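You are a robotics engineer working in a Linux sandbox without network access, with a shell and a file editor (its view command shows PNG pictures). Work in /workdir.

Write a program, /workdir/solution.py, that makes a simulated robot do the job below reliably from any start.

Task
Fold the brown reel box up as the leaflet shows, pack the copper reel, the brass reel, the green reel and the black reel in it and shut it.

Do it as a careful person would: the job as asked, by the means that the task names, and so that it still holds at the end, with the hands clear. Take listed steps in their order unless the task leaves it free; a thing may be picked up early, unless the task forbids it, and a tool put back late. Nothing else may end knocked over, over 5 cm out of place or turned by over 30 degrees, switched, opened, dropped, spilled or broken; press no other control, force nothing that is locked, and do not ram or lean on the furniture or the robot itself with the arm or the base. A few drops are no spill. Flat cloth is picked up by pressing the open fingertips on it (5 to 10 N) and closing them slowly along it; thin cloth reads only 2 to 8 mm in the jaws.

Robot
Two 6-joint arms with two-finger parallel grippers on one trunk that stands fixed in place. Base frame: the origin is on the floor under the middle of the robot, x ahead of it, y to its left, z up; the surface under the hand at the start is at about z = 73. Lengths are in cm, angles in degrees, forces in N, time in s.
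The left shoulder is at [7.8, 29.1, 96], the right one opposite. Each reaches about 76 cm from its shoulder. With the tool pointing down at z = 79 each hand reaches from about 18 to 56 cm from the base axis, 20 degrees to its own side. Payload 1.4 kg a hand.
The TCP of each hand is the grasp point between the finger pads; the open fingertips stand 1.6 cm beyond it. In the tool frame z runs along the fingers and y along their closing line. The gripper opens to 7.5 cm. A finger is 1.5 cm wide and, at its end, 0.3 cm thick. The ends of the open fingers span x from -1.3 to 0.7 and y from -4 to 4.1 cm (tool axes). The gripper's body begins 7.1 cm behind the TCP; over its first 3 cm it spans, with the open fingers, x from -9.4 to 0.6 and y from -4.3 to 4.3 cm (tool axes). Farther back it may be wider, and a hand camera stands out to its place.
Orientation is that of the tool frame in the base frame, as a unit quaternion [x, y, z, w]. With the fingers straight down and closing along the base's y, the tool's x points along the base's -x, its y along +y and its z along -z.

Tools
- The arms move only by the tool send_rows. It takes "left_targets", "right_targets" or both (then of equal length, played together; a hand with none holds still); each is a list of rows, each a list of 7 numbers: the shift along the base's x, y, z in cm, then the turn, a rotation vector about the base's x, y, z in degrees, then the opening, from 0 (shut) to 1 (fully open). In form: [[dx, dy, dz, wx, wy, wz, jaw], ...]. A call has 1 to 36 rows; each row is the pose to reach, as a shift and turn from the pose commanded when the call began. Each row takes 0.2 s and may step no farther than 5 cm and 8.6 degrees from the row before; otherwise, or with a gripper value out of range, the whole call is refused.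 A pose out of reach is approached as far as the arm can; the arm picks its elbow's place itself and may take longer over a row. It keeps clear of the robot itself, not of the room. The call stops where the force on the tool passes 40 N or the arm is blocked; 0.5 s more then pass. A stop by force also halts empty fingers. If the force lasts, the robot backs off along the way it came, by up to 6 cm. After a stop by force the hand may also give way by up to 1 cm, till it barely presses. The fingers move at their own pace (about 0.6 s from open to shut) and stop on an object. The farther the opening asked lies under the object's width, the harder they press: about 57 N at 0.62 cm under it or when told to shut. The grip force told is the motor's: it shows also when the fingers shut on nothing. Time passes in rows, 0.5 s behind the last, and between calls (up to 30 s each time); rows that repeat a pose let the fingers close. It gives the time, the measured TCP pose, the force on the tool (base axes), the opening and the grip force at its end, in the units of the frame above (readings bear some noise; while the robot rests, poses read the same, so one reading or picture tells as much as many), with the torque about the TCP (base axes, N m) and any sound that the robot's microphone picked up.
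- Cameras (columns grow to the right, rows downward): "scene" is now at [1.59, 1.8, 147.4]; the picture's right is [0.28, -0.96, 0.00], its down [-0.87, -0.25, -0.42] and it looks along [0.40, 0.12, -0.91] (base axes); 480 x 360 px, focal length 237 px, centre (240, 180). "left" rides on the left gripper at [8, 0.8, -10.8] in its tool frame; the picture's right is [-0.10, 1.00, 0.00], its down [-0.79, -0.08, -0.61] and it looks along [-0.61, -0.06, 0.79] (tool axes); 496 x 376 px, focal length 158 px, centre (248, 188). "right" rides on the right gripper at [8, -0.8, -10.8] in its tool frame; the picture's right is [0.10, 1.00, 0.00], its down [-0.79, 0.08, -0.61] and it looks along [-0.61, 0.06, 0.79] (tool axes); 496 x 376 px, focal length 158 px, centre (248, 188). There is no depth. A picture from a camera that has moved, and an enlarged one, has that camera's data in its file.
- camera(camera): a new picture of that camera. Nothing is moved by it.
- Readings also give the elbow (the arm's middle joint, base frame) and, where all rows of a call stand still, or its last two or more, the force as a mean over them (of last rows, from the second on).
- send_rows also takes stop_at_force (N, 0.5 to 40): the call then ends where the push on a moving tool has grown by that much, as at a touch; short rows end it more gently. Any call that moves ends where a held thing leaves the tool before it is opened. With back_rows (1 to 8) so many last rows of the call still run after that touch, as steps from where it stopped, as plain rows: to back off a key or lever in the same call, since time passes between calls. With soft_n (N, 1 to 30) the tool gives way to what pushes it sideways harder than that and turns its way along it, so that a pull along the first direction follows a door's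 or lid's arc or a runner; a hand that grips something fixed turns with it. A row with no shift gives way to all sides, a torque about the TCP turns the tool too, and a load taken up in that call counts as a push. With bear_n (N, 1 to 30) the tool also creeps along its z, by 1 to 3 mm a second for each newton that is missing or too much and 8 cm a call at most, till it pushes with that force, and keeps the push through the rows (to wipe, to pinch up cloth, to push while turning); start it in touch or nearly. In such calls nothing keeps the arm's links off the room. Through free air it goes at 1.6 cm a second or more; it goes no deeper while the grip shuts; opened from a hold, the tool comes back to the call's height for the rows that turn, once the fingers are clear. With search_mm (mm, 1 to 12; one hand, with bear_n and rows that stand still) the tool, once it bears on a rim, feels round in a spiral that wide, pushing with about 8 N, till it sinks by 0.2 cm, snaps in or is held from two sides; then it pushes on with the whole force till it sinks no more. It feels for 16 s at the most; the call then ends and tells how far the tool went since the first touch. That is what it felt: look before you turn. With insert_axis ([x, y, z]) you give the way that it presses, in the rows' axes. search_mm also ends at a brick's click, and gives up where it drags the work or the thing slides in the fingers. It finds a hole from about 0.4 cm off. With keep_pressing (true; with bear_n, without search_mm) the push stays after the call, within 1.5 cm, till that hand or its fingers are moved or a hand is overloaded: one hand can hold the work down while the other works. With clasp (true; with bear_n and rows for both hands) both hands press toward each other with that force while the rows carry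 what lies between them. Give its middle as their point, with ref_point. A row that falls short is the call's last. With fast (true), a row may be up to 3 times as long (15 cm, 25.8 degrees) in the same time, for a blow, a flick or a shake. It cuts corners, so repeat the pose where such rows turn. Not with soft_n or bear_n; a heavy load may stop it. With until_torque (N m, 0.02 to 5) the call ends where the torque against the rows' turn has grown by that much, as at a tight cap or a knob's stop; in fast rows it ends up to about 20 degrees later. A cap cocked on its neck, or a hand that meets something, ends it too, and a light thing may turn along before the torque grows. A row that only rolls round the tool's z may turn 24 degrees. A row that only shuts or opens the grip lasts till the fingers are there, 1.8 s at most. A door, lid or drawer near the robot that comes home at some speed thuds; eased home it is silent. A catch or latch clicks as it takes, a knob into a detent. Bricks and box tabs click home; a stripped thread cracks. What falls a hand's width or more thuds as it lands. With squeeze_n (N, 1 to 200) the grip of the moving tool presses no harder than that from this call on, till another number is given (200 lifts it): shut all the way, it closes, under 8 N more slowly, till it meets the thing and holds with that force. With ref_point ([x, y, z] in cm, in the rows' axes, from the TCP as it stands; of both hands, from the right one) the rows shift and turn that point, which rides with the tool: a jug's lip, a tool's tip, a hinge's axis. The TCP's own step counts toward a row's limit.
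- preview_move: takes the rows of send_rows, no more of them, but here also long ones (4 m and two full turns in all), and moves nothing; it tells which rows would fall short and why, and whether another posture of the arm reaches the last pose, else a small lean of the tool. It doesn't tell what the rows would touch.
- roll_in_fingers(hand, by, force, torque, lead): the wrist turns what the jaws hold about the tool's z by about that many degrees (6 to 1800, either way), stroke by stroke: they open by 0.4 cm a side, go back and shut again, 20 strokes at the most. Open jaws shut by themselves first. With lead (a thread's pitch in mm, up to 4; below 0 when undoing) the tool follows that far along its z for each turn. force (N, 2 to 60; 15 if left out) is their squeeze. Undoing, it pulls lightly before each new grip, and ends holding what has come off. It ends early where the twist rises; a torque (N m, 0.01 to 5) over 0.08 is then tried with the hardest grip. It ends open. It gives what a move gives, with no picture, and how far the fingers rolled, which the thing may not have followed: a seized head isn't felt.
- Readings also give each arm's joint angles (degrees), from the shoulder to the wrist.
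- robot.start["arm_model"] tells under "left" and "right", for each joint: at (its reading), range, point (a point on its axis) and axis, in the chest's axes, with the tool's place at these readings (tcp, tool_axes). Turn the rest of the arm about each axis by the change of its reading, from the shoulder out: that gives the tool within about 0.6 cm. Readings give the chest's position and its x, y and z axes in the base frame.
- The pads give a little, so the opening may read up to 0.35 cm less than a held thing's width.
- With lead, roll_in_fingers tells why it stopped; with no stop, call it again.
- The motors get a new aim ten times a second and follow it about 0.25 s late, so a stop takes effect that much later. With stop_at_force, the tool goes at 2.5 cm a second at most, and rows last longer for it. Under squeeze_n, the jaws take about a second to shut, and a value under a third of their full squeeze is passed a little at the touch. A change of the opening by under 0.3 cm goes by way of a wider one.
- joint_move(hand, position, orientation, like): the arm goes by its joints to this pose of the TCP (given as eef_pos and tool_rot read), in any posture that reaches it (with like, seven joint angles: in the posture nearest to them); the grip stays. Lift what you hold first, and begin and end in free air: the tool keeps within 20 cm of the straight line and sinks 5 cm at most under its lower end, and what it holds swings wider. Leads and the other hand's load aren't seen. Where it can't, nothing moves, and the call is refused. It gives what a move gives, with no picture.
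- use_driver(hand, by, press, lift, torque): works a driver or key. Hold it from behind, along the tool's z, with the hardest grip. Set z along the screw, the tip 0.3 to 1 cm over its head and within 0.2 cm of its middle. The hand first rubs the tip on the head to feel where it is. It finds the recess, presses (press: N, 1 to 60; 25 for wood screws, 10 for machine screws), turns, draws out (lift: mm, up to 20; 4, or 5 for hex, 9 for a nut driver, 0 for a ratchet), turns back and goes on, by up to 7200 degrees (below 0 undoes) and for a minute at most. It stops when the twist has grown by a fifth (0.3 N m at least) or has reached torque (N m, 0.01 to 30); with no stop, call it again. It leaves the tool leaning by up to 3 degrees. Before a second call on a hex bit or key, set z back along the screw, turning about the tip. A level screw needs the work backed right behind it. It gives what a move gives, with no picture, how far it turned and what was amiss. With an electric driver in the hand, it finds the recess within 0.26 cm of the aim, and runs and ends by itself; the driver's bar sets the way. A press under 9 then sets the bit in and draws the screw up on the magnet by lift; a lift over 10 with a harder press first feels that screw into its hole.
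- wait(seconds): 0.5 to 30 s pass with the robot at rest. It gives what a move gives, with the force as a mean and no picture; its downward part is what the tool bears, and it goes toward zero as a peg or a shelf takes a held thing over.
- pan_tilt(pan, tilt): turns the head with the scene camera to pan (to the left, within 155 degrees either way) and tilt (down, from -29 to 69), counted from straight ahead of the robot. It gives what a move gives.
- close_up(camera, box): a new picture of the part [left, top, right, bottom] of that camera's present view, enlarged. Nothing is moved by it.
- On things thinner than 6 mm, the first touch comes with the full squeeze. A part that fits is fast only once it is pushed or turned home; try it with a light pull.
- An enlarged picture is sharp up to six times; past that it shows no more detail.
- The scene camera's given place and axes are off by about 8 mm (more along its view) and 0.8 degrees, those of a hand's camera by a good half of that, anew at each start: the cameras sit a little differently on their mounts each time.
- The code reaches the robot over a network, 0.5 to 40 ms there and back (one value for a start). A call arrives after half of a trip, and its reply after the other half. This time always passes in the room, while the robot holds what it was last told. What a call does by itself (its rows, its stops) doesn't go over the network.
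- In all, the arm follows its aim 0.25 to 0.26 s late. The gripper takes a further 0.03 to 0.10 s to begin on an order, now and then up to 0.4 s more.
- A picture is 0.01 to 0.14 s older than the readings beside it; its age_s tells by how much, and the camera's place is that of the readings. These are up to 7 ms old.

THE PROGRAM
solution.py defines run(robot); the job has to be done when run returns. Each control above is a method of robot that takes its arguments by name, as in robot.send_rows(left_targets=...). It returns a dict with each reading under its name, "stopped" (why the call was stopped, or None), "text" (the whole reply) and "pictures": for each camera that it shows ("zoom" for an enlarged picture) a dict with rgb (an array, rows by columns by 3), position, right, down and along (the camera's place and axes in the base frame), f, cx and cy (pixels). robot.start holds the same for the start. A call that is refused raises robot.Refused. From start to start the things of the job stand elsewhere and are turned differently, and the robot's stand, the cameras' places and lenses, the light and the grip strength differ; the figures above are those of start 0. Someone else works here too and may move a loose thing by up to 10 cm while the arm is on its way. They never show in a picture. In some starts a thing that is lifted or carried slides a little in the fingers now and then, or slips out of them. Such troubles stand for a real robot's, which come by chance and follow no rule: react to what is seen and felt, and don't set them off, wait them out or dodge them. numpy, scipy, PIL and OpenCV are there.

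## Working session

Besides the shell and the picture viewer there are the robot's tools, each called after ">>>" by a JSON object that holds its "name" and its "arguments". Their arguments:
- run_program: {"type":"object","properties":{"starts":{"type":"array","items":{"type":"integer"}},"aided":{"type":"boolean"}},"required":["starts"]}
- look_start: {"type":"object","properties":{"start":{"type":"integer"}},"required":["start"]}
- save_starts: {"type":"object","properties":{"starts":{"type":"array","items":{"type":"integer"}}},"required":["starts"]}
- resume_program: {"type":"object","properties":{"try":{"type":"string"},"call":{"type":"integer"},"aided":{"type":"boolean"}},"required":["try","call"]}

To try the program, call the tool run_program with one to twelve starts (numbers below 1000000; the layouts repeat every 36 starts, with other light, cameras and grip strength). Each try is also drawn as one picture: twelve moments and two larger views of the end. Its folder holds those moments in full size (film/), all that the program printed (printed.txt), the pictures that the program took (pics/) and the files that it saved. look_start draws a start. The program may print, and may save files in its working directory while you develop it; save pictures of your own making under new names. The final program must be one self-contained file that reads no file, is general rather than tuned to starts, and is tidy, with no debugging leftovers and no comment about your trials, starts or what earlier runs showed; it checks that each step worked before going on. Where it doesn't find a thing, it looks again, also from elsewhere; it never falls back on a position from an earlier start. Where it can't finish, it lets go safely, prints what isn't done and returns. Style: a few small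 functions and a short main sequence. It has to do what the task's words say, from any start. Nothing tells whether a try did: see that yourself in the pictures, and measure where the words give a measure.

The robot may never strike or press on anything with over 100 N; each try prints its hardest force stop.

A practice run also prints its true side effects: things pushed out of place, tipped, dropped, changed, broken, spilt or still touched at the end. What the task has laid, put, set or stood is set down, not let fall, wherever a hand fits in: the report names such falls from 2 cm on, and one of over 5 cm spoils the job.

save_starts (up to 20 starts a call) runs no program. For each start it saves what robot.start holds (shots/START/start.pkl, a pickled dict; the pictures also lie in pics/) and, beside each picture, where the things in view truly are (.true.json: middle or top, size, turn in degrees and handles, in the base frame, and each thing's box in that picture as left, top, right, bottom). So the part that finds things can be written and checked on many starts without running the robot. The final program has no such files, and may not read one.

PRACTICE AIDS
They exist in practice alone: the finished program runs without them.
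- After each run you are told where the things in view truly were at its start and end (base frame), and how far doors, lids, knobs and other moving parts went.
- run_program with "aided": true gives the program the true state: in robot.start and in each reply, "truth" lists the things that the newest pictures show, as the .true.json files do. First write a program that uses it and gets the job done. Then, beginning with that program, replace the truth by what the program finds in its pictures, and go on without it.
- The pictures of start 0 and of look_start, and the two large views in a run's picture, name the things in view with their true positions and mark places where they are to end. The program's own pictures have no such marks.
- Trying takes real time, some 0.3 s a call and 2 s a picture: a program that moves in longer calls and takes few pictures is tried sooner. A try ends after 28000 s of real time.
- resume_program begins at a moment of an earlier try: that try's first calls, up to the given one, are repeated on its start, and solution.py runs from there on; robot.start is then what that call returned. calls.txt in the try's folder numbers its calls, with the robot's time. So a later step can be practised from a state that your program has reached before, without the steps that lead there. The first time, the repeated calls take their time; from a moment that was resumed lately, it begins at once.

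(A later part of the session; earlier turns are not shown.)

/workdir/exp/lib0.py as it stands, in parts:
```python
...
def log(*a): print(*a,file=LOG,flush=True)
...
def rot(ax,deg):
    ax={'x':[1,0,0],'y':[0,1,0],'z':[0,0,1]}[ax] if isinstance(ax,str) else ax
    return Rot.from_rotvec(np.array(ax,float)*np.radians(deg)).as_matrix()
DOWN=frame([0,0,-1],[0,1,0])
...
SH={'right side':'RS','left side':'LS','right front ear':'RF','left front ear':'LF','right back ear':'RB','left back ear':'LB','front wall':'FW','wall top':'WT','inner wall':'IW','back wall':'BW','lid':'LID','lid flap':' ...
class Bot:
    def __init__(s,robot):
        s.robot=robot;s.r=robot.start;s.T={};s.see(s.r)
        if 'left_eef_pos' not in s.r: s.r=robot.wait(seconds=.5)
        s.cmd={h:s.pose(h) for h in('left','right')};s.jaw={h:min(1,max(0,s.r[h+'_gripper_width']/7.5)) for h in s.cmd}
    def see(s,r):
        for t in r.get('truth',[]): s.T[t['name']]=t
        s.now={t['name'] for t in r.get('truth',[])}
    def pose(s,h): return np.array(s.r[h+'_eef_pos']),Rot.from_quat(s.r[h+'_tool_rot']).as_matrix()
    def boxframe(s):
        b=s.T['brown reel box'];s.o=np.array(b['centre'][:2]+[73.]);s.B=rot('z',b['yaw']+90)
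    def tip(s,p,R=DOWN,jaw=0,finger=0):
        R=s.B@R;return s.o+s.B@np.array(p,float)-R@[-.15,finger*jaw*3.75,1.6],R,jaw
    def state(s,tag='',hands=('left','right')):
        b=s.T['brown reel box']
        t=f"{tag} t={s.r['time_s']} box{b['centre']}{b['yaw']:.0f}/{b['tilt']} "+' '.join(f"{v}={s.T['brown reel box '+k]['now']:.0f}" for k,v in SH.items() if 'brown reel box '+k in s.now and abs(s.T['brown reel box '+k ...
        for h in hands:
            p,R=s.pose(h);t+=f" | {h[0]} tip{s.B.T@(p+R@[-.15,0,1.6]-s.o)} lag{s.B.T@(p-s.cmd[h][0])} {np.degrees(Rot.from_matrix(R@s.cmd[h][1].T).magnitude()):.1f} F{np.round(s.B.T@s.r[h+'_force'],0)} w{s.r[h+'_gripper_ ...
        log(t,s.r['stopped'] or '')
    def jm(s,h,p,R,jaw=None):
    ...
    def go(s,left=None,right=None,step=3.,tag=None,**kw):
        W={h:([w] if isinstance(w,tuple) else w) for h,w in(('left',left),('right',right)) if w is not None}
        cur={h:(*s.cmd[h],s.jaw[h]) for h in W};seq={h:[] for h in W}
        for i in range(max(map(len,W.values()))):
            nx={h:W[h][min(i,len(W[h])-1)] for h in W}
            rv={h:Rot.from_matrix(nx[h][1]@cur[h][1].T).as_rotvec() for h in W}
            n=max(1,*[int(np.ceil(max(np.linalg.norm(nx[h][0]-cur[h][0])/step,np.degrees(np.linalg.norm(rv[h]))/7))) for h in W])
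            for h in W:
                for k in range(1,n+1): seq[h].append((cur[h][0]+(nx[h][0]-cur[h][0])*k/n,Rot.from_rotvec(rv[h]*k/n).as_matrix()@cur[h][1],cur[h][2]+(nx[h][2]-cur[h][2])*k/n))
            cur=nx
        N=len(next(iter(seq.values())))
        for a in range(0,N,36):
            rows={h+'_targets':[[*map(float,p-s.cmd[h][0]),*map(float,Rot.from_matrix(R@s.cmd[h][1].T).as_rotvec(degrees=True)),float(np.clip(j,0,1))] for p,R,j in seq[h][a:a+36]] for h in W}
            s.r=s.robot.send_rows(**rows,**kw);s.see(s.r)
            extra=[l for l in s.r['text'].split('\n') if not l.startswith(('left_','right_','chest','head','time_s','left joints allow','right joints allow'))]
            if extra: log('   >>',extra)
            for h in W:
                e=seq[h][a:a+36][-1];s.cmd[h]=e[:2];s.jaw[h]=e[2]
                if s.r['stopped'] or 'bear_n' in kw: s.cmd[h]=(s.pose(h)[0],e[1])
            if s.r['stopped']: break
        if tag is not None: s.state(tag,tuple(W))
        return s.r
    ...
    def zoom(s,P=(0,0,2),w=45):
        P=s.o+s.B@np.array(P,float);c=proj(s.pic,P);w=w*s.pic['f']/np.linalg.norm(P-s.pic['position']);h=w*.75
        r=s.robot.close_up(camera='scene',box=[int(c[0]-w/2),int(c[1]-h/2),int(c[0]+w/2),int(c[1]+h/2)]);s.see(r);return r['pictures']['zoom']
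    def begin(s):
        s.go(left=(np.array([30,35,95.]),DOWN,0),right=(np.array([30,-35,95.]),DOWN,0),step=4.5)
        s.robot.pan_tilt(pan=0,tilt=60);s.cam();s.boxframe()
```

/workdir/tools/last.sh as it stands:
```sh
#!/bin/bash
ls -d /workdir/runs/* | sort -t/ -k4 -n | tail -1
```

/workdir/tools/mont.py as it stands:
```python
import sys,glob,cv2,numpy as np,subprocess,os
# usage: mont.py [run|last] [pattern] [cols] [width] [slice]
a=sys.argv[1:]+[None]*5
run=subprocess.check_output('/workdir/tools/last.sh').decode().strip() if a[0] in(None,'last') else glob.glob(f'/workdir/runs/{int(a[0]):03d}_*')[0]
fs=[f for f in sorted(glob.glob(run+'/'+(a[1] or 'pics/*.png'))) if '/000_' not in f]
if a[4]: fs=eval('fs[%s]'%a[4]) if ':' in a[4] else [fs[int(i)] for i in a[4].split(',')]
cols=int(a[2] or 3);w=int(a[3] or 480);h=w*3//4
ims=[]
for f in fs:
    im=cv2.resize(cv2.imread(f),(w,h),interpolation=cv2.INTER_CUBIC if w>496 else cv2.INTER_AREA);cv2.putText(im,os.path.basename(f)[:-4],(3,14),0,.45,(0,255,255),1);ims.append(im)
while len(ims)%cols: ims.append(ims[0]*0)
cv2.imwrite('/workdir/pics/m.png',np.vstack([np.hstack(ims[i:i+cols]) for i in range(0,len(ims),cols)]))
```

```bash
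cd /workdir && cat $(tools/last.sh)/log.txt; python3 tools/mont.py last 'pics/*.png' 4 400 2:
```

```text
down t=8.2 box[38.4, -0.5, 73.1]-93/0  | l tip[0.39 4.89 0.1 ] lag[ 0.39 -0.11  5.1 ] 0.2 F[-4.  3. 22.] w0.0 
t35
down t=12.3 box[38.4, -0.5, 73.1]-93/0  | r tip[  0.47 -13.31   2.01] lag[ 0.45 -0.37  1.07] 0.6 F[ 1. -4.  6.] w7.48 
R v=-13 t=13.5 box[38.4, -0.5, 73.1]-93/0  | r tip[  0.7  -12.9    1.79] lag[ 0.67 -2.87  0.91] 5.4 F[ -2. -13.  14.] w7.48 
R v=-12 t=14.4 box[38.4, -0.5, 73.1]-93/0  | r tip[  0.74 -12.81   1.71] lag[ 0.71 -3.73  0.85] 7.0 F[ -1. -16.  16.] w7.48 
R v=-11 t=15.4 box[38.4, -0.5, 73.1]-93/0  | r tip[  0.75 -12.65   1.56] lag[ 0.71 -4.51  0.73] 9.3 F[ -0. -18.  19.] w7.48 
R z=0.5 t=16.7 box[38.4, -0.4, 73.1]-93/0 RB=1 | r tip[  0.56 -10.33   2.05] lag[ 0.52 -2.27 -0.52] 5.6 F[ 0. -6.  4.] w7.48 
R z=1.5 t=17.7 box[38.4, -0.4, 73.1]-93/0 RB=1 | r tip[-0.23 -8.84  2.69] lag[-0.22 -0.85 -0.92] 2.7 F[ 1.  1. -1.] w7.47 
R z=2.5 t=18.6 box[38.4, -0.4, 73.1]-93/0 RB=1 | r tip[-0.28 -8.36  3.71] lag[-0.27 -0.4  -0.92] 1.4 F[ 0.  0. -2.] w7.47 
out t=19.8 box[38.4, -0.4, 73.1]-93/0 RB=1 | r tip[  0.02 -14.08   5.65] lag[ 0.03 -0.14 -0.49] 0.8 F[1. 0. 0.] w7.47 
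t48
down t=22.5 box[38.4, -0.4, 73.1]-93/0 RB=1 | r tip[  0.46 -13.86   2.62] lag[ 0.43 -0.36  1.04] 1.2 F[-1. -5.  7.] w7.52 
R v=-13 t=23.6 box[38.4, -0.4, 73.1]-93/0 RB=1 | r tip[  0.99 -13.06   2.54] lag[ 0.93 -2.52  1.  ] 5.1 F[ -1. -16.  17.] w7.5 
R v=-12 t=24.6 box[38.4, -0.4, 73.1]-93/0 RB=1 | r tip[  1.33 -11.77   2.53] lag[ 1.27 -2.22  0.99] 4.3 F[ -2. -11.  12.] w7.5 
R v=-11 t=25.5 box[38.4, -0.4, 73.1]-93/0 RB=1 | r tip[  1.56 -11.03   2.51] lag[ 1.48 -2.48  0.98] 4.8 F[ -1. -14.  14.] w7.51 
R z=0.5 t=26.9 box[38.4, -0.4, 73.1]-93/0 RB=1 | r tip[  1.48 -10.93   2.56] lag[ 1.4  -2.35 -0.65] 5.2 F[  2. -13.   6.] w7.51 
R z=1.5 t=27.8 box[38.4, -0.3, 73.1]-93/0 RB=1 | r tip[  0.53 -10.92   2.56] lag[ 0.49 -2.33 -1.63] 5.6 F[ 3. -8. -1.] w7.51 
R z=2.5 t=28.8 box[38.4, -0.3, 73.1]-93/0 RB=1 | r tip[-0.42 -8.86  4.21] lag[-0.4  -0.33 -1.04] 1.9 F[ 1.  0. -1.] w7.5 
out t=29.9 box[38.4, -0.3, 73.1]-93/0 RB=1 | r tip[ -0.36 -14.42   5.94] lag[-0.33  0.08 -0.83] 1.6 F[-0.  0. -2.] w7.5 
t60
down t=32.6 box[38.4, -0.3, 73.1]-93/0 RB=1 | r tip[  0.32 -14.53   3.07] lag[ 0.3  -0.39  1.03] 1.3 F[-2. -5.  8.] w7.48 
   >> ['stops so far: 1, the hardest at 40 N', 'stopped in row 3 (right hand): the force on the tool passed its limit at 40 N (the readings are from after the stop); the commanded pose is now the measured one']
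R v=-13 t=33.8 box[38.4, -0.3, 73.2]-93/0 RB=1 | r tip[  1.08 -13.68   3.17] lag[0. 0. 0.] 3.7 F[-1.  1. -1.] w7.46 stopped in row 3 (right hand): the force on the tool passed its limit at 40 N (the readings are from after the stop); the commanded pose is now the measured one
   >> ['stops so far: 2, the hardest at 40 N', 'stopped in row 4 (right hand): the force on the tool passed its limit at 40 N (the readings are from after the stop); the commanded pose is now the measured one']
R v=-12 t=35.4 box[38.4, -0.3, 73.1]-93/0 RB=1 | r tip[  1.49 -12.55   3.17] lag[0. 0. 0.] 7.6 F[ 0. -1.  0.] w7.46 stopped in row 4 (right hand): the force on the tool passed its limit at 40 N (the readings are from after the stop); the commanded pose is now the measured one
   >> ['stops so far: 2, the hardest at 40 N']
R v=-11 t=36.7 box[38.6, 2.3, 73.2]-95/0 RB=1 | r tip[ 1.21 -9.45  3.12] lag[ 1.05 -0.33  1.02] 7.7 F[ 1. -3.  3.] w7.47 
   >> ['stops so far: 2, the hardest at 40 N']
R z=0.5 t=38.1 box[38.6, 2.3, 73.2]-95/0 RB=1 | r tip[ 0.14 -9.34  3.5 ] lag[ 0.01 -0.2  -0.27] 7.8 F[ 2.  0. -2.] w7.49 
   >> ['stops so far: 2, the hardest at 40 N']
R z=1.5 t=39.0 box[38.6, 2.3, 73.2]-95/0 RB=1 | r tip[ 0.3 -9.3  4.6] lag[ 0.17 -0.16 -0.17] 7.8 F[ 1.  1. -2.] w7.49 
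   >> ['stops so far: 2, the hardest at 40 N']
R z=2.5 t=40.0 box[38.6, 2.3, 73.2]-95/0 RB=1 | r tip[ 0.29 -9.31  5.57] lag[ 0.16 -0.17 -0.19] 8.0 F[ 0.  0. -2.] w7.49 
   >> ['stops so far: 2, the hardest at 40 N']
out t=41.1 box[38.6, 2.3, 73.2]-95/0 RB=1 | r tip[ -0.16 -15.3    6.47] lag[-0.28 -0.14 -0.76] 8.3 F[-0.  1. -2.] w7.49 
c45
   >> ['stops so far: 2, the hardest at 40 N']
   >> ['stops so far: 2, the hardest at 40 N']
down t=44.0 box[38.6, 2.3, 73.2]-95/0 RB=1 | r tip[  0.35 -16.19  -0.26] lag[ 0.21 -0.19  0.91] 7.9 F[-2. -3.  5.] w0.02 
   >> ['stops so far: 3, the hardest at 40 N', 'stopped in row 3 (right hand): the force on the tool passed its limit at 40 N (the readings are from after the stop); the commanded pose is now the measured one']
R v=-13 t=45.4 box[38.6, 2.3, 73.2]-95/0 RB=1 | r tip[  1.1  -14.69   0.2 ] lag[0. 0. 0.] 9.6 F[ 1.  0. -0.] w0.02 stopped in row 3 (right hand): the force on the tool passed its limit at 40 N (the readings are from after the stop); the commanded pose is now the measured one
   >> ['stops so far: 4, the hardest at 40 N', 'stopped in row 4 (right hand): the force on the tool passed its limit at 40 N (the readings are from after the stop); the commanded pose is now the measured one']
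R v=-12 t=47.1 box[38.6, 2.3, 73.2]-95/0 RB=1 | r tip[  1.27 -13.87  -0.14] lag[0. 0. 0.] 12.8 F[ 0. -0.  1.] w0.02 stopped in row 4 (right hand): the force on the tool passed its limit at 40 N (the readings are from after the stop); the commanded pose is now the measured one
   >> ['stops so far: 4, the hardest at 40 N']
R v=-11 t=48.5 box[38.6, 2.3, 73.2]-95/0 RB=1 | r tip[  1.29 -12.26  -0.21] lag[ 1.01 -1.25  0.93] 14.8 F[ -1. -15.  12.] w0.02 
   >> ['stops so far: 4, the hardest at 40 N']
R z=0.5 t=50.3 box[38.6, 2.3, 73.2]-95/0 RB=1 | r tip[  1.36 -12.11   1.07] lag[ 1.09 -1.1   0.51] 14.5 F[ 1.  0. -2.] w0.02 
   >> ['stops so far: 4, the hardest at 40 N']
R z=1.5 t=51.3 box[38.6, 2.3, 73.2]-95/0 RB=1 | r tip[  1.37 -12.06   2.03] lag[ 1.1  -1.05  0.47] 14.4 F[ 1. -1. -1.] w0.02 
   >> ['stops so far: 4, the hardest at 40 N']
R z=2.5 t=52.2 box[38.6, 2.3, 73.2]-95/0 RB=1 | r tip[  1.35 -12.12   3.03] lag[ 1.07 -1.11  0.47] 14.6 F[-0. -0. -1.] w0.02 
   >> ['stops so far: 4, the hardest at 40 N']
out t=53.4 box[38.6, 2.3, 73.2]-95/0 RB=1 | r tip[  0.86 -18.07   4.19] lag[ 0.6  -1.05  0.15] 14.9 F[-0.  1. -1.] w0.02 
c60
   >> ['stops so far: 4, the hardest at 40 N']
   >> ['stops so far: 4, the hardest at 40 N']
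down t=56.4 box[38.6, 2.3, 73.2]-95/0 RB=1 | r tip[  2.68 -17.43   1.36] lag[ 2.36 -1.42  2.44] 13.6 F[-3. -1.  9.] w0.06 
   >> ['stops so far: 4, the hardest at 40 N']
R v=-13 t=57.5 box[38.6, 2.3, 73.2]-95/0 RB=1 | r tip[  3.12 -14.46   1.31] lag[ 2.78 -1.45  2.38] 13.9 F[ 0. -1.  5.] w0.05 
   >> ['stops so far: 4, the hardest at 40 N']
R v=-12 t=58.5 box[38.6, 2.3, 73.2]-95/0 RB=1 | r tip[  3.22 -13.43   1.29] lag[ 2.89 -1.42  2.35] 13.8 F[-0. -2.  6.] w0.03 
   >> ['stops so far: 4, the hardest at 40 N']
R v=-11 t=59.4 box[38.6, 2.3, 73.2]-95/0 RB=1 | r tip[  3.11 -12.35   1.31] lag[ 2.78 -1.35  2.38] 13.8 F[ 1. -2.  4.] w0.02 
   >> ['stops so far: 4, the hardest at 40 N']
R z=0.5 t=60.8 box[38.6, 2.3, 73.2]-95/0 RB=1 | r tip[  1.15 -12.34   1.09] lag[ 0.88 -1.33  0.52] 14.5 F[ 1. -1. -2.] w0.0 
   >> ['stops so far: 4, the hardest at 40 N']
R z=1.5 t=61.7 box[38.6, 2.3, 73.2]-95/0 RB=1 | r tip[  1.3  -12.31   2.13] lag[ 1.03 -1.3   0.56] 14.4 F[ 1.  0. -2.] w0.0 
   >> ['stops so far: 4, the hardest at 40 N']
R z=2.5 t=62.6 box[38.6, 2.3, 73.2]-95/0 RB=1 | r tip[  1.27 -12.31   3.28] lag[ 1.   -1.3   0.71] 14.4 F[ 1. -1. -2.] w0.0 
   >> ['stops so far: 4, the hardest at 40 N']
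out t=63.8 box[38.6, 2.3, 73.2]-95/0 RB=1 | r tip[  0.75 -18.05   4.33] lag[ 0.5  -1.02  0.3 ] 14.9 F[-1.  1. -1.] w0.0 
```

View /workdir/pics/m.png

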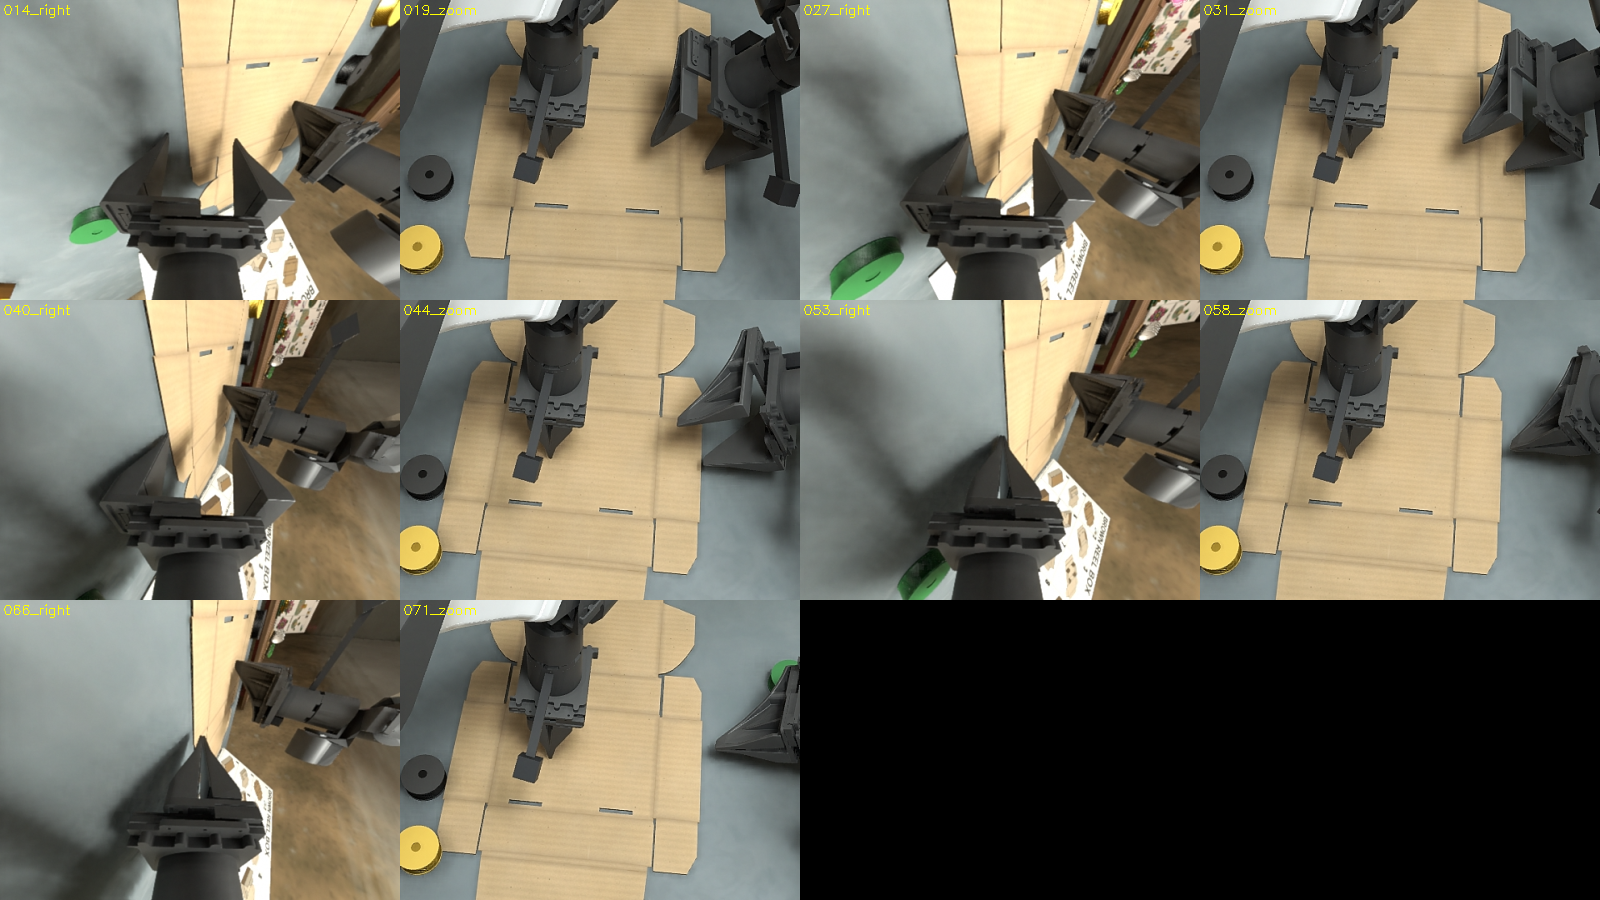

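```bash
cd /workdir
python3 - <<'EOF'
s=open('/workdir/exp/lib0.py').read()
s=s.replace("class Bot:",'''class Kin:
    def __init__(s,m):
        k=[0,1,3,4,5,6];s.at=np.radians(m['at'])[k];s.lim=np.radians(m['range'])[k];s.pt=np.array(m['point'])[k]+[0,0,96];s.ax=np.array(m['axis'])[k];s.ax/=np.linalg.norm(s.ax,axis=1)[:,None]
        s.p=np.array(m['tcp'])+[0,0,96];s.R=Rot.from_matrix(np.array(m['tool_axes']).T).as_matrix()
    def fk(s,q):
        R=np.eye(3);t=np.zeros(3);A=[];P=[]
        for a,p,Q in zip(s.ax,s.pt,Rot.from_rotvec(s.ax*(q-s.at)[:,None]).as_matrix()):
            A.append(R@a);P.append(R@p+t);t=t+R@(p-Q@p);R=R@Q
        p=R@s.p+t;A=np.array(A);s.P=np.array(P)
        return p,R@s.R,np.vstack([np.cross(A,p-s.P).T/100,A.T])
    def ik(s,p,R,q):
        q=q.copy()
        for i in range(40):
            a,b,J=s.fk(q);e=np.r_[(p-a)/100,Rot.from_matrix(R@b.T).as_rotvec()]
            if abs(e).max()<1e-5: break
            d=np.linalg.solve(J.T@J+1e-5*np.eye(6),J.T@e);q+=d*min(1,.4/abs(d).max())
        return q
def joints(r,h): return np.radians(r[h+'_joint angles'])[[0,1,3,4,5,6]]
DATA=[]
class Bot:''')
s=s.replace("s.cmd[h]=(s.pose(h)[0],e[1])","s.cmd[h]=s.pose(h)\n            DATA.append((dict(s.cmd),s.r));pickle.dump(DATA,open('data.pkl','wb'))")
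s=s.replace("'left joints allow',","'stops so far','left joints allow',")
s=s.replace("""log(t,s.r['stopped'] or '')""","log(t)")
open('/workdir/exp/lib0.py','w').write(s)
EOF
cat > exp/e1.py <<'EOF'
def run(robot):
    b=Bot(robot);b.begin();b.zoom()
    b.go(left=b.tip([0,5,4]))
    b.go(left=b.tip([0,5,-3]),step=1,tag='down')
    for v in [3,1,-1,-3,-1,1,3,5,7]:
        b.go(left=b.tip([0,v,-3]),step=.5,tag=f'drag {v}')
    b.go(left=b.tip([0,5.5,4]),tag='up');b.boxframe()
    b.go(left=b.tip([0,5,4]))
    b.go(left=b.tip([0,5,-6]),step=1,tag='down')
    Rr=rot('x',7)@DOWN;jaw=1;f=-1
    b.go(right=b.tip([0,-16,4],Rr,jaw,f))
    b.go(right=b.tip([0,-15,-.9],Rr,jaw,f),step=1,tag='down')
    for v in [-13,-11,-9]:
        b.go(right=b.tip([0,v,-.9],Rr,jaw,f),step=1,tag=f'R v={v}')
    for z in [-.4,0,.4,.8,1.2,1.6,2,2.4,2.8]:
        b.go(right=b.tip([0,-9,z],Rr,jaw,f),step=.5,tag=f'R z={z}')
        robot.close_up(camera='right',box=[165,135,247,197])
EOF
cat exp/lib0.py exp/e1.py > solution.py
```

```text
(no output)
```

>>> {"name": "run_program", "arguments": {"starts": [11], "aided": true}}

```text
start 11: the program ran to its end; ended at 39 s after 41 calls; force stops 0; side effects: reel box is still touched; reel box right side is still touched; picture: runs/008_start11/film.png
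truly, at the start (base frame, cm): brown reel box middle [38.4, -0.5, 73.1], turned -93.0 degrees; copper reel middle [26.1, -39.8, 74.0], turned -164.0 degrees; brown reel box inside top [38.6, -0.5, 73.3], turned -93.0 degrees; brass reel middle [27.3, 18.8, 74.0], turned -94.0 degrees; green reel middle [46.5, -28.7, 74.0], turned -96.0 degrees; black reel middle [35.6, 18.5, 74.0], turned 61.0 degrees; brown reel box left front ear middle [29.8, 11.6, 73.1], turned to -0.0 degrees (shut 90.0, open 0.0); brown reel box left side middle [39.1, 11.2, 73.1], turned to 0.0 degrees (shut 90.0, open 0.0); brown reel box front wall middle [29.2, 0.0, 73.1], turned to -0.0 degrees (shut 90.0, open 0.0); brown reel box wall top middle [26.3, 0.1, 73.1], turned to -0.0 degrees (shut 90.0, open 0.0); brown reel box inner wall middle [23.5, 0.3, 73.1], turned to -0.0 degrees (shut 90.0, open 0.0); brown reel box left back ear middle [48.2, 10.7, 73.1], turned to 0.0 degrees (shut 90.0, open 0.0); brown reel box right front ear middle [28.6, -11.7, 73.1], turned to -0.0 degrees (shut 90.0, open 0.0); brown reel box back wall middle [47.7, -1.0, 73.1], turned to -0.0 degrees (shut 90.0, open 0.0); brown reel box right side middle [37.8, -12.2, 73.1], turned to 0.0 degrees (shut 90.0, open 0.0); brown reel box right back ear middle [47.0, -12.7, 73.1], turned to 0.0 degrees (shut 90.0, open 0.0)
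truly, at the end (base frame, cm): brown reel box middle [38.5, -3.0, 73.1], turned -94.0 degrees; brown reel box inside top [38.7, -3.0, 73.3], turned -94.0 degrees; brass reel middle [27.3, 18.8, 74.0], turned -94.0 degrees; green reel middle [46.5, -28.7, 74.0], turned -96.0 degrees; black reel middle [35.6, 18.5, 74.0], turned 61.0 degrees; brown reel box right side middle [37.8, -14.7, 73.3], turned to 3.1 degrees (shut 90.0, open 0.0); brown reel box left side middle [39.3, 8.7, 73.2], turned to 0.2 degrees (shut 90.0, open 0.0); brown reel box right front ear middle [28.6, -14.1, 73.3], turned to -0.0 degrees (shut 90.0, open 0.0); brown reel box right back ear middle [47.0, -15.2, 73.3], turned to 0.2 degrees (shut 90.0, open 0.0); brown reel box back wall middle [47.8, -3.6, 73.1], turned to 0.1 degrees (shut 90.0, open 0.0); brown reel box left back ear middle [48.4, 8.1, 73.2], turned to 0.2 degrees (shut 90.0, open 0.0); brown reel box front wall middle [29.3, -2.4, 73.2], turned to 0.0 degrees (shut 90.0, open 0.0); brown reel box left front ear middle [30.0, 9.3, 73.2], turned to -0.0 degrees (shut 90.0, open 0.0); brown reel box wall top middle [26.5, -2.2, 73.2], turned to 0.0 degrees (shut 90.0, open 0.0); brown reel box inner wall middle [23.6, -2.1, 73.2], turned to 0.0 degrees (shut 90.0, open 0.0); brown reel box lid middle [56.4, -4.1, 73.2], turned to 0.0 degrees (shut 90.0, open 0.0)
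truly, parts that move: brown reel box left front ear turns from 90 (shut) to 0 (open) degrees: -0 at the start, -0 to -0 on the way, -0 at the end; brown reel box left side turns from 90 (shut) to 0 (open) degrees: 0 at the start, 0 to 0.2 on the way, 0.2 at the end; brown reel box front wall turns from 90 (shut) to 0 (open) degrees: -0 at the start, -0 to 0.1 on the way, 0 at the end; brown reel box wall top turns from 90 (shut) to 0 (open) degrees: -0 at the start, -0 to -0 on the way, 0 at the end; brown reel box inner wall turns from 90 (shut) to 0 (open) degrees: -0 at the start, -0 to -0 on the way, 0 at the end; brown reel box left back ear turns from 90 (shut) to 0 (open) degrees: 0 at the start, 0 to 0.2 on the way, 0.2 at the end; brown reel box right front ear turns from 90 (shut) to 0 (open) degrees: -0 at the start, -0 to -0 on the way, -0 at the end; brown reel box back wall turns from 90 (shut) to 0 (open) degrees: -0 at the start, -0 to 0.1 on the way, 0.1 at the end
```

```bash
cd /workdir && cat $(tools/last.sh)/log.txt; python3 tools/mont.py last 'pics/*.png' 3 480 -9:
```

```text
down t=7.8 box[38.4, -0.5, 73.1]-93/0  | l tip[0.43 4.86 0.23] lag[ 0.42 -0.13  3.23] 0.7 F[-1.  2. 11.] w0.0
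drag 3 t=9.2 box[38.4, -0.5, 73.1]-93/0  | l tip[0.34 4.67 0.21] lag[0.36 1.62 3.21] 2.0 F[-3.  6. 13.] w0.0
drag 1 t=10.5 box[38.4, -1.3, 73.1]-93/0  | l tip[0.33 3.84 0.19] lag[0.35 2.71 3.19] 4.8 F[-2.  6. 11.] w0.0
drag -1 t=11.9 box[38.4, -2.9, 73.1]-93/0  | l tip[0.36 2.09 0.22] lag[0.38 2.95 3.22] 5.1 F[-2.  6. 13.] w0.0
drag -3 t=13.3 box[38.3, -5.0, 73.1]-93/0  | l tip[0.39 0.   0.25] lag[0.41 2.86 3.25] 5.1 F[-3.  8. 12.] w0.0
drag -1 t=14.7 box[38.3, -5.0, 73.1]-93/0  | l tip[0.5  0.09 0.28] lag[0.49 1.01 3.28] 3.0 F[ 2.  1. 13.] w0.0
drag 1 t=16.0 box[38.3, -5.0, 73.1]-93/0  | l tip[0.67 0.42 0.33] lag[ 0.65 -0.56  3.33] 1.1 F[ 2. -1. 13.] w0.0
drag 3 t=17.4 box[38.3, -5.0, 73.1]-93/0  | l tip[0.72 0.61 0.35] lag[ 0.69 -2.28  3.34] 4.3 F[ 1. -3. 12.] w0.0
drag 5 t=18.7 box[38.3, -5.0, 73.1]-93/0  | l tip[0.8  0.73 0.38] lag[ 0.75 -4.06  3.36] 7.7 F[ 1. -6. 12.] w0.0
drag 7 t=20.0 box[38.7, -3.7, 73.1]-93/0  | l tip[1.1  2.09 0.4 ] lag[ 1.05 -4.65  3.37] 9.4 F[ 1. -7. 10.] w0.0
up t=21.2 box[38.5, -3.0, 73.2]-94/0  | l tip[-0.73  5.44  3.14] lag[-0.69 -0.06 -0.86] 1.8 F[-1.  1. -1.] w0.0
down t=24.7 box[38.5, -3.0, 73.1]-94/0  | l tip[0.27 4.68 0.06] lag[ 0.29 -0.31  6.06] 0.9 F[-3.  3. 24.] w0.0
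down t=28.7 box[38.5, -3.0, 73.1]-94/0  | r tip[  0.08 -11.62   0.38] lag[ 0.07 -0.33  0.82] 0.5 F[-1. -2.  4.] w7.51
R v=-13 t=29.7 box[38.5, -3.0, 73.1]-94/0  | r tip[  0.07 -11.31   0.2 ] lag[ 0.07 -1.93  0.65] 3.7 F[ 0. -5.  4.] w7.51
R v=-11 t=30.8 box[38.5, -3.0, 73.1]-94/0  | r tip[ -0.11 -10.23   0.09] lag[-0.1  -2.8   0.54] 5.4 F[-2. -7.  5.] w7.5
   >> ['right hand out of reach, approached as far as the arm can: row 2 (row 2: the arm would meet the other arm; short by 0.8 cm and 0.0 degrees)']
R v=-9 t=31.8 box[38.5, -3.0, 73.1]-94/0 RS=3 | r tip[ -0.12 -10.13   0.2 ] lag[-0.09 -4.66  0.65] 7.1 F[ -0. -11.   6.] w7.47
R z=-0.4 t=32.5 box[38.5, -3.0, 73.1]-94/0 RS=3 | r tip[ -0.12 -10.13   0.24] lag[-0.09 -4.66  0.19] 7.1 F[ 1. -9.  4.] w7.49
R z=0 t=33.3 box[38.5, -3.0, 73.1]-94/0 RS=3 | r tip[ -0.11 -10.12   0.28] lag[-0.08 -4.65 -0.17] 7.1 F[ 0. -9.  1.] w7.5
R z=0.4 t=34.1 box[38.5, -3.0, 73.1]-94/0 RS=3 | r tip[ -0.11 -10.12   0.28] lag[-0.08 -4.65 -0.57] 7.1 F[ 1. -7.  2.] w7.5
   >> ['right hand out of reach, approached as far as the arm can: row 1 (row 1: the arm would meet the other arm; short by 0.4 cm and 0.0 degrees)']
R z=0.8 t=34.9 box[38.5, -3.0, 73.1]-94/0 RS=3 | r tip[ -0.12 -10.12   0.28] lag[-0.09 -4.65 -0.97] 7.1 F[ 1. -9.  2.] w7.5
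   >> ['right hand out of reach, approached as far as the arm can: row 1 (row 1: the arm would meet the other arm; short by 0.4 cm and 0.0 degrees)']
R z=1.2 t=35.6 box[38.5, -3.0, 73.1]-94/0 RS=3 | r tip[ -0.12 -10.11   0.28] lag[-0.1  -4.64 -1.37] 7.2 F[ 1. -9.  2.] w7.5
   >> ['right hand out of reach, approached as far as the arm can: row 1 (row 1: the arm would meet the other arm; short by 0.4 cm and 0.0 degrees)']
R z=1.6 t=36.4 box[38.5, -3.0, 73.1]-94/0 RS=3 | r tip[ -0.12 -10.11   0.28] lag[-0.1  -4.64 -1.77] 7.1 F[ 1. -9.  1.] w7.5
   >> ['right hand out of reach, approached as far as the arm can: row 1 (row 1: the arm would meet the other arm; short by 0.4 cm and 0.0 degrees)']
R z=2 t=37.2 box[38.5, -3.0, 73.1]-94/0 RS=3 | r tip[ -0.12 -10.11   0.28] lag[-0.1  -4.64 -2.17] 7.1 F[ 1. -9.  2.] w7.5
   >> ['right hand out of reach, approached as far as the arm can: row 1 (row 1: the arm would meet the other arm; short by 0.4 cm and 0.0 degrees)']
R z=2.4 t=38.0 box[38.5, -3.0, 73.1]-94/0 RS=3 | r tip[ -0.12 -10.11   0.28] lag[-0.1  -4.64 -2.57] 7.1 F[ 1. -9.  1.] w7.5
   >> ['right hand out of reach, approached as far as the arm can: row 1 (row 1: the arm would meet the other arm; short by 0.4 cm and 0.0 degrees)']
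R z=2.8 t=38.8 box[38.5, -3.0, 73.1]-94/0 RS=3 | r tip[ -0.12 -10.1    0.29] lag[-0.1  -4.63 -2.96] 7.1 F[ 1. -8.  1.] w7.5
```

View /workdir/pics/m.png

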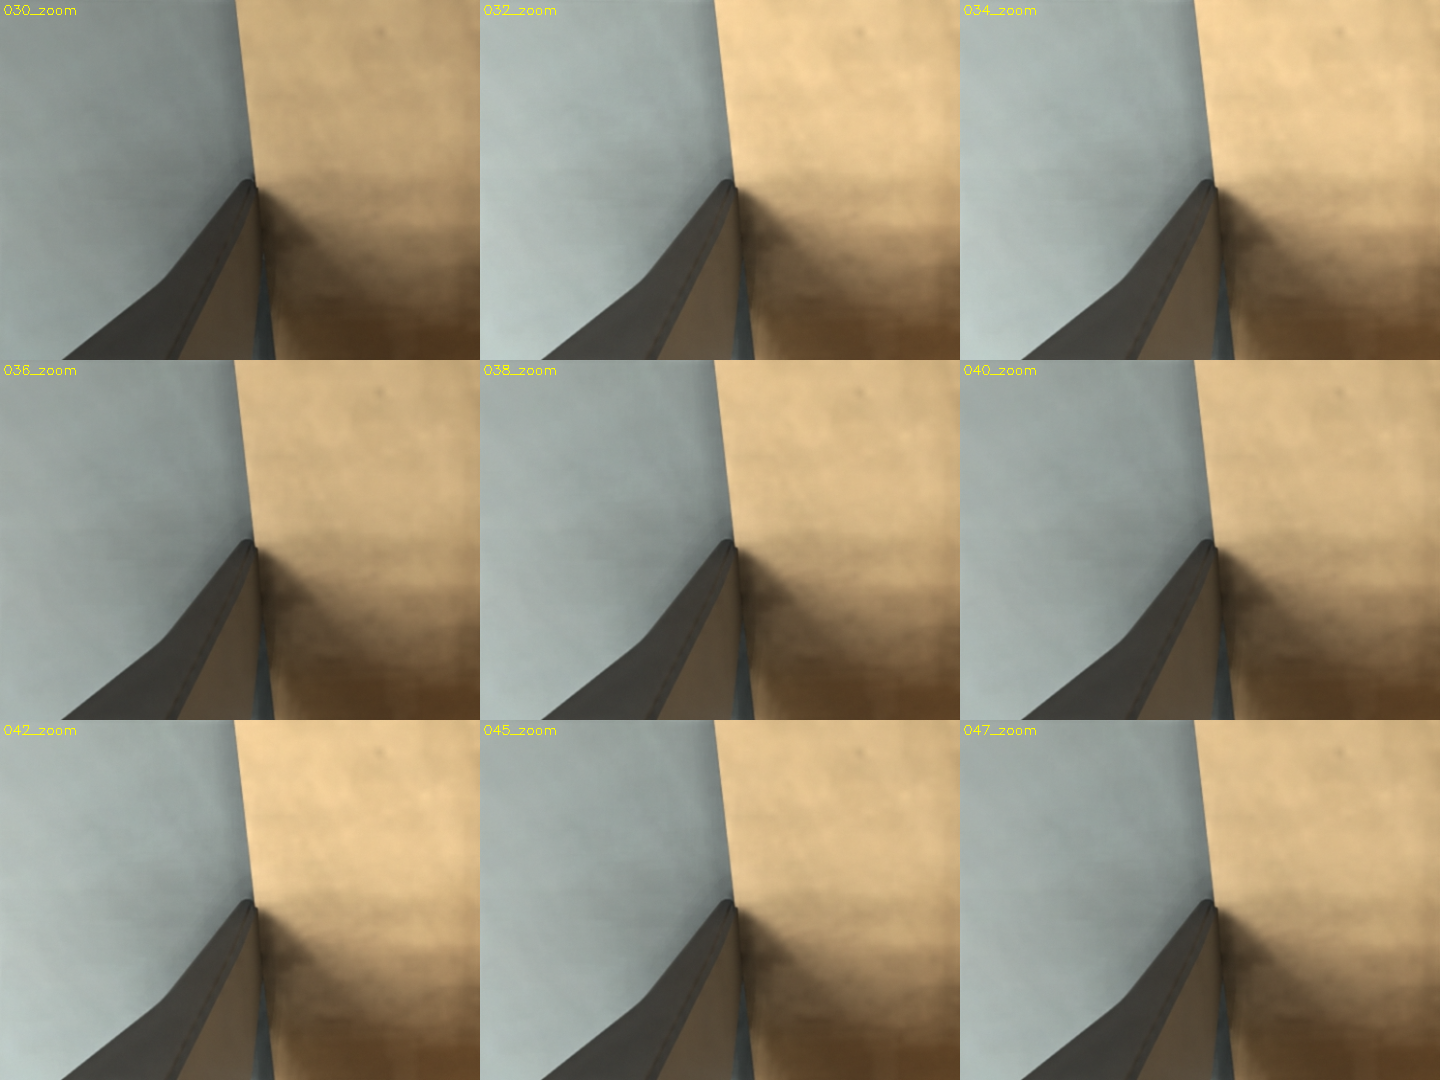

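```bash
cd /workdir && cat > tools/fitk.py <<'EOF'
import sys,os;os.chdir('/tmp');exec(open('/workdir/exp/lib0.py').read())
st=pickle.load(open('/workdir/shots/11/start.pkl','rb'))
D=pickle.load(open('/workdir/runs/008_start11/data.pkl','rb'))[:19]
X=[];Y=[]
for h in('left','right'):
    K=Kin(st['arm_model'][h])
    for cmd,r in D:
        q=joints(r,h);p,R,J=K.fk(q)
        pm=np.array(r[h+'_eef_pos']);Rm=Rot.from_quat(r[h+'_tool_rot']).as_matrix()
        qc=K.ik(*cmd[h],q);qm=K.ik(pm,Rm,q)
        X.append(qm-qc);Y.append(J.T@np.r_[r[h+'_force'],r[h+'_torque']])
    print(h,'fk err',p-pm,np.degrees(qm-q))
X=np.array(X);Y=np.array(Y)
for j in range(6):
    k=np.polyfit(X[:,j],Y[:,j],1);print(j,k,np.std(Y[:,j]-np.polyval(k,X[:,j])).round(2),np.degrees([X[:,j].min(),X[:,j].max()]))
print(np.degrees(X[[0,1,12,13,19,34]]))
EOF
python3 tools/fitk.py
```

```text
left fk err [-0.02 -0.02  0.02] [-0.01  0.02  0.01 -0.03  0.06  0.01]
right fk err [ 0.03 -0.01  0.01] [ 0.05 -0.02  0.08 -0.06  0.06  0.04]
0 [53.92 -0.19] 0.31 [-1.83  1.84]
1 [78.85  0.43] 0.91 [-6.6  1.1]
2 [78.55  0.38] 0.35 [-2.73  0.84]
3 [11.85  0.  ] 0.48 [-0.67  9.25]
4 [11.46 -0.06] 0.14 [-6.9   4.64]
5 [ 8.84 -0.06] 0.05 [-1.98  2.23]
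[[-0.44  0.53 -0.1   0.1   0.91 -0.21]
 [-0.46 -0.43  0.47 -0.67 -0.13 -0.2 ]
 [ 0.14  1.1   0.45 -0.12 -0.94  0.49]
 [-0.32 -0.76  0.51 -0.51 -0.87 -0.21]
 [ 0.49 -0.69 -0.58  0.47 -0.02  0.83]
 [-0.12 -0.81  0.73  0.14  0.72 -0.12]]
```

```bash
cd /workdir
python3 - <<'EOF'
s=open('/workdir/exp/lib0.py').read()
s=s.replace("    def see(s,r):","""    def push(s,h,w,F,finger=0):
        K=s.K[h];q=K.ik(w[0],w[1],joints(s.r,h));p,R,J=K.fk(q);F=s.B@np.array(F,float)
        p,R,_=K.fk(q+J.T@np.r_[F,np.cross(R@[-.15,finger*w[2]*3.75,1.6],F)/100]/[80,80,80,10,10,10]);return p,R,w[2]
    def see(s,r):""")
s=s.replace("s.see(s.r)\n        if 'left_eef","s.see(s.r);s.K={h:Kin(MODEL[h]) for h in MODEL}\n        if 'left_eef")
import pickle
m=pickle.load(open('/workdir/shots/11/start.pkl','rb'))['arm_model']
s=s.replace("DATA=[]","DATA=[]\nMODEL="+repr(m))
open('/workdir/exp/lib0.py','w').write(s)
EOF
cat > exp/e1.py <<'EOF'
def run(robot):
    b=Bot(robot);b.begin();b.zoom()
    Rl=rot('x',-20)@DOWN
    b.go(left=b.tip([0,7,4],Rl))
    b.go(left=[b.tip([0,7,-.5],Rl),b.push('left',b.tip([0,7,0],Rl),[0,0,-22])],step=1,tag='down')
    Rr=rot('x',8)@DOWN;jaw=.7;f=-1
    P=lambda v,z,F:b.push('right',b.tip([0,v,z],Rr,jaw,f),F,f)
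    b.go(right=b.tip([0,-15.2,4],Rr,jaw,f))
    b.go(right=P(-15.2,0,[0,0,-4]),step=1,tag='down')
    b.go(right=P(-14.3,0,[0,4,-3]),step=1,tag='in')
    b.go(right=P(-14.3,0,[0,9,-2]),step=1,tag='in')
    for a in [0,8,16,24,32,45]:
        c,s=np.cos(np.radians(a)),np.sin(np.radians(a))
        b.go(right=P(-9.15-5.1*c,5.1*s,[0,9*c,-9*s+1]),step=.5,tag=f'a={a}')
        if a in(16,45): robot.close_up(camera='right',box=[165,125,275,207])
    b.go(right=b.tip([0,-17,4],Rr,jaw,f),tag='out')
    b.r=robot.wait(seconds=5);b.see(b.r);b.state('wait',())
    Rr=rot('x',35)@DOWN
    b.go(right=[b.tip([0,-17,3],Rr),b.tip([0,-16,-.3],Rr)],step=1,tag='low')
    b.go(right=[b.tip([0,-13,0.2],Rr),b.tip([0,-11.5,2.5],Rr)],step=1,tag='under')
    for a in [60,90,120,150]:
        c,s=np.cos(np.radians(a)),np.sin(np.radians(a))
        b.go(right=[b.tip([0,-9.15-3.8*np.cos(k),3.8*np.sin(k)],Rr) for k in np.radians(np.arange(45,a+1,15))],step=1,tag=f'fold {a}')
        b.zoom()
        b.go(right=[b.tip([0,-9.15-3.8*np.cos(k),3.8*np.sin(k)],Rr) for k in np.radians(np.arange(a,44,-15))]+[b.tip([0,-17,2.7],Rr)],step=1,tag=f'back')
        b.r=robot.wait(seconds=10);b.see(b.r);b.state('wait',())
        if a==60: b.go(right=[b.tip([0,-16,0.2],Rr),b.tip([0,-13,0.4],Rr)],step=1)
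    b.r=robot.wait(seconds=30);b.see(b.r);b.state('wait',())
EOF
cat exp/lib0.py exp/e1.py > solution.py
```

```text
(no output)
```

>>> {"name": "run_program", "arguments": {"starts": [11], "aided": true}}

```text
start 11: the program ran to its end; ended at 126 s after 40 calls; force stops 0; side effects: reel box is still touched; picture: runs/009_start11/film.png
truly, at the start (base frame, cm): brown reel box middle [38.4, -0.5, 73.1], turned -93.0 degrees; copper reel middle [26.1, -39.8, 74.0], turned -164.0 degrees; brown reel box inside top [38.6, -0.5, 73.3], turned -93.0 degrees; brass reel middle [27.3, 18.8, 74.0], turned -94.0 degrees; green reel middle [46.5, -28.7, 74.0], turned -96.0 degrees; black reel middle [35.6, 18.5, 74.0], turned 61.0 degrees; brown reel box left front ear middle [29.8, 11.6, 73.1], turned to -0.0 degrees (shut 90.0, open 0.0); brown reel box left side middle [39.1, 11.2, 73.1], turned to 0.0 degrees (shut 90.0, open 0.0); brown reel box front wall middle [29.2, 0.0, 73.1], turned to -0.0 degrees (shut 90.0, open 0.0); brown reel box wall top middle [26.3, 0.1, 73.1], turned to -0.0 degrees (shut 90.0, open 0.0); brown reel box inner wall middle [23.5, 0.3, 73.1], turned to -0.0 degrees (shut 90.0, open 0.0); brown reel box left back ear middle [48.2, 10.7, 73.1], turned to 0.0 degrees (shut 90.0, open 0.0); brown reel box right front ear middle [28.6, -11.7, 73.1], turned to -0.0 degrees (shut 90.0, open 0.0); brown reel box back wall middle [47.7, -1.0, 73.1], turned to -0.0 degrees (shut 90.0, open 0.0); brown reel box right side middle [37.8, -12.2, 73.1], turned to 0.0 degrees (shut 90.0, open 0.0); brown reel box right back ear middle [47.0, -12.7, 73.1], turned to 0.0 degrees (shut 90.0, open 0.0)
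truly, at the end (base frame, cm): brown reel box middle [38.4, -0.5, 73.1], turned -93.0 degrees; copper reel middle [26.1, -39.8, 74.0], turned -164.0 degrees; brown reel box inside top [38.6, -0.5, 73.3], turned -93.0 degrees; brass reel middle [27.3, 18.8, 74.0], turned -94.0 degrees; green reel middle [46.5, -28.7, 74.0], turned -96.0 degrees; black reel middle [35.6, 18.5, 74.0], turned 61.0 degrees; brown reel box left side middle [39.0, 11.2, 73.2], turned to 1.3 degrees (shut 90.0, open 0.0); brown reel box right side middle [37.8, -12.2, 73.2], turned to -0.0 degrees (shut 90.0, open 0.0); brown reel box left back ear middle [48.2, 10.7, 73.2], turned to 0.1 degrees (shut 90.0, open 0.0); brown reel box left front ear middle [29.8, 11.7, 73.2], turned to 0.0 degrees (shut 90.0, open 0.0); brown reel box right front ear middle [28.5, -11.7, 73.2], turned to -0.0 degrees (shut 90.0, open 0.0); brown reel box right back ear middle [46.9, -12.7, 73.2], turned to 0.1 degrees (shut 90.0, open 0.0); brown reel box back wall middle [47.6, -1.0, 73.2], turned to 0.4 degrees (shut 90.0, open 0.0); brown reel box front wall middle [29.2, 0.0, 73.2], turned to 0.0 degrees (shut 90.0, open 0.0); brown reel box wall top middle [26.3, 0.1, 73.2], turned to -0.0 degrees (shut 90.0, open 0.0); brown reel box inner wall middle [23.5, 0.3, 73.2], turned to -0.0 degrees (shut 90.0, open 0.0)
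truly, parts that move: brown reel box left front ear turns from 90 (shut) to 0 (open) degrees: -0 at the start, -0 to -0 on the way, 0 at the end; brown reel box left side turns from 90 (shut) to 0 (open) degrees: 0 at the start, 0 to 1.5 on the way, 1.3 at the end; brown reel box front wall turns from 90 (shut) to 0 (open) degrees: -0 at the start, -0 to 0.1 on the way, 0 at the end; brown reel box wall top turns from 90 (shut) to 0 (open) degrees: -0 at the start, -0 to -0 on the way, -0 at the end; brown reel box inner wall turns from 90 (shut) to 0 (open) degrees: -0 at the start, -0 to -0 on the way, -0 at the end; brown reel box left back ear turns from 90 (shut) to 0 (open) degrees: 0 at the start, 0 to 0.1 on the way, 0.1 at the end; brown reel box right front ear turns from 90 (shut) to 0 (open) degrees: -0 at the start, -0.1 to -0 on the way, -0 at the end; brown reel box back wall turns from 90 (shut) to 0 (open) degrees: -0 at the start, -0 to 0.5 on the way, 0.4 at the end
```

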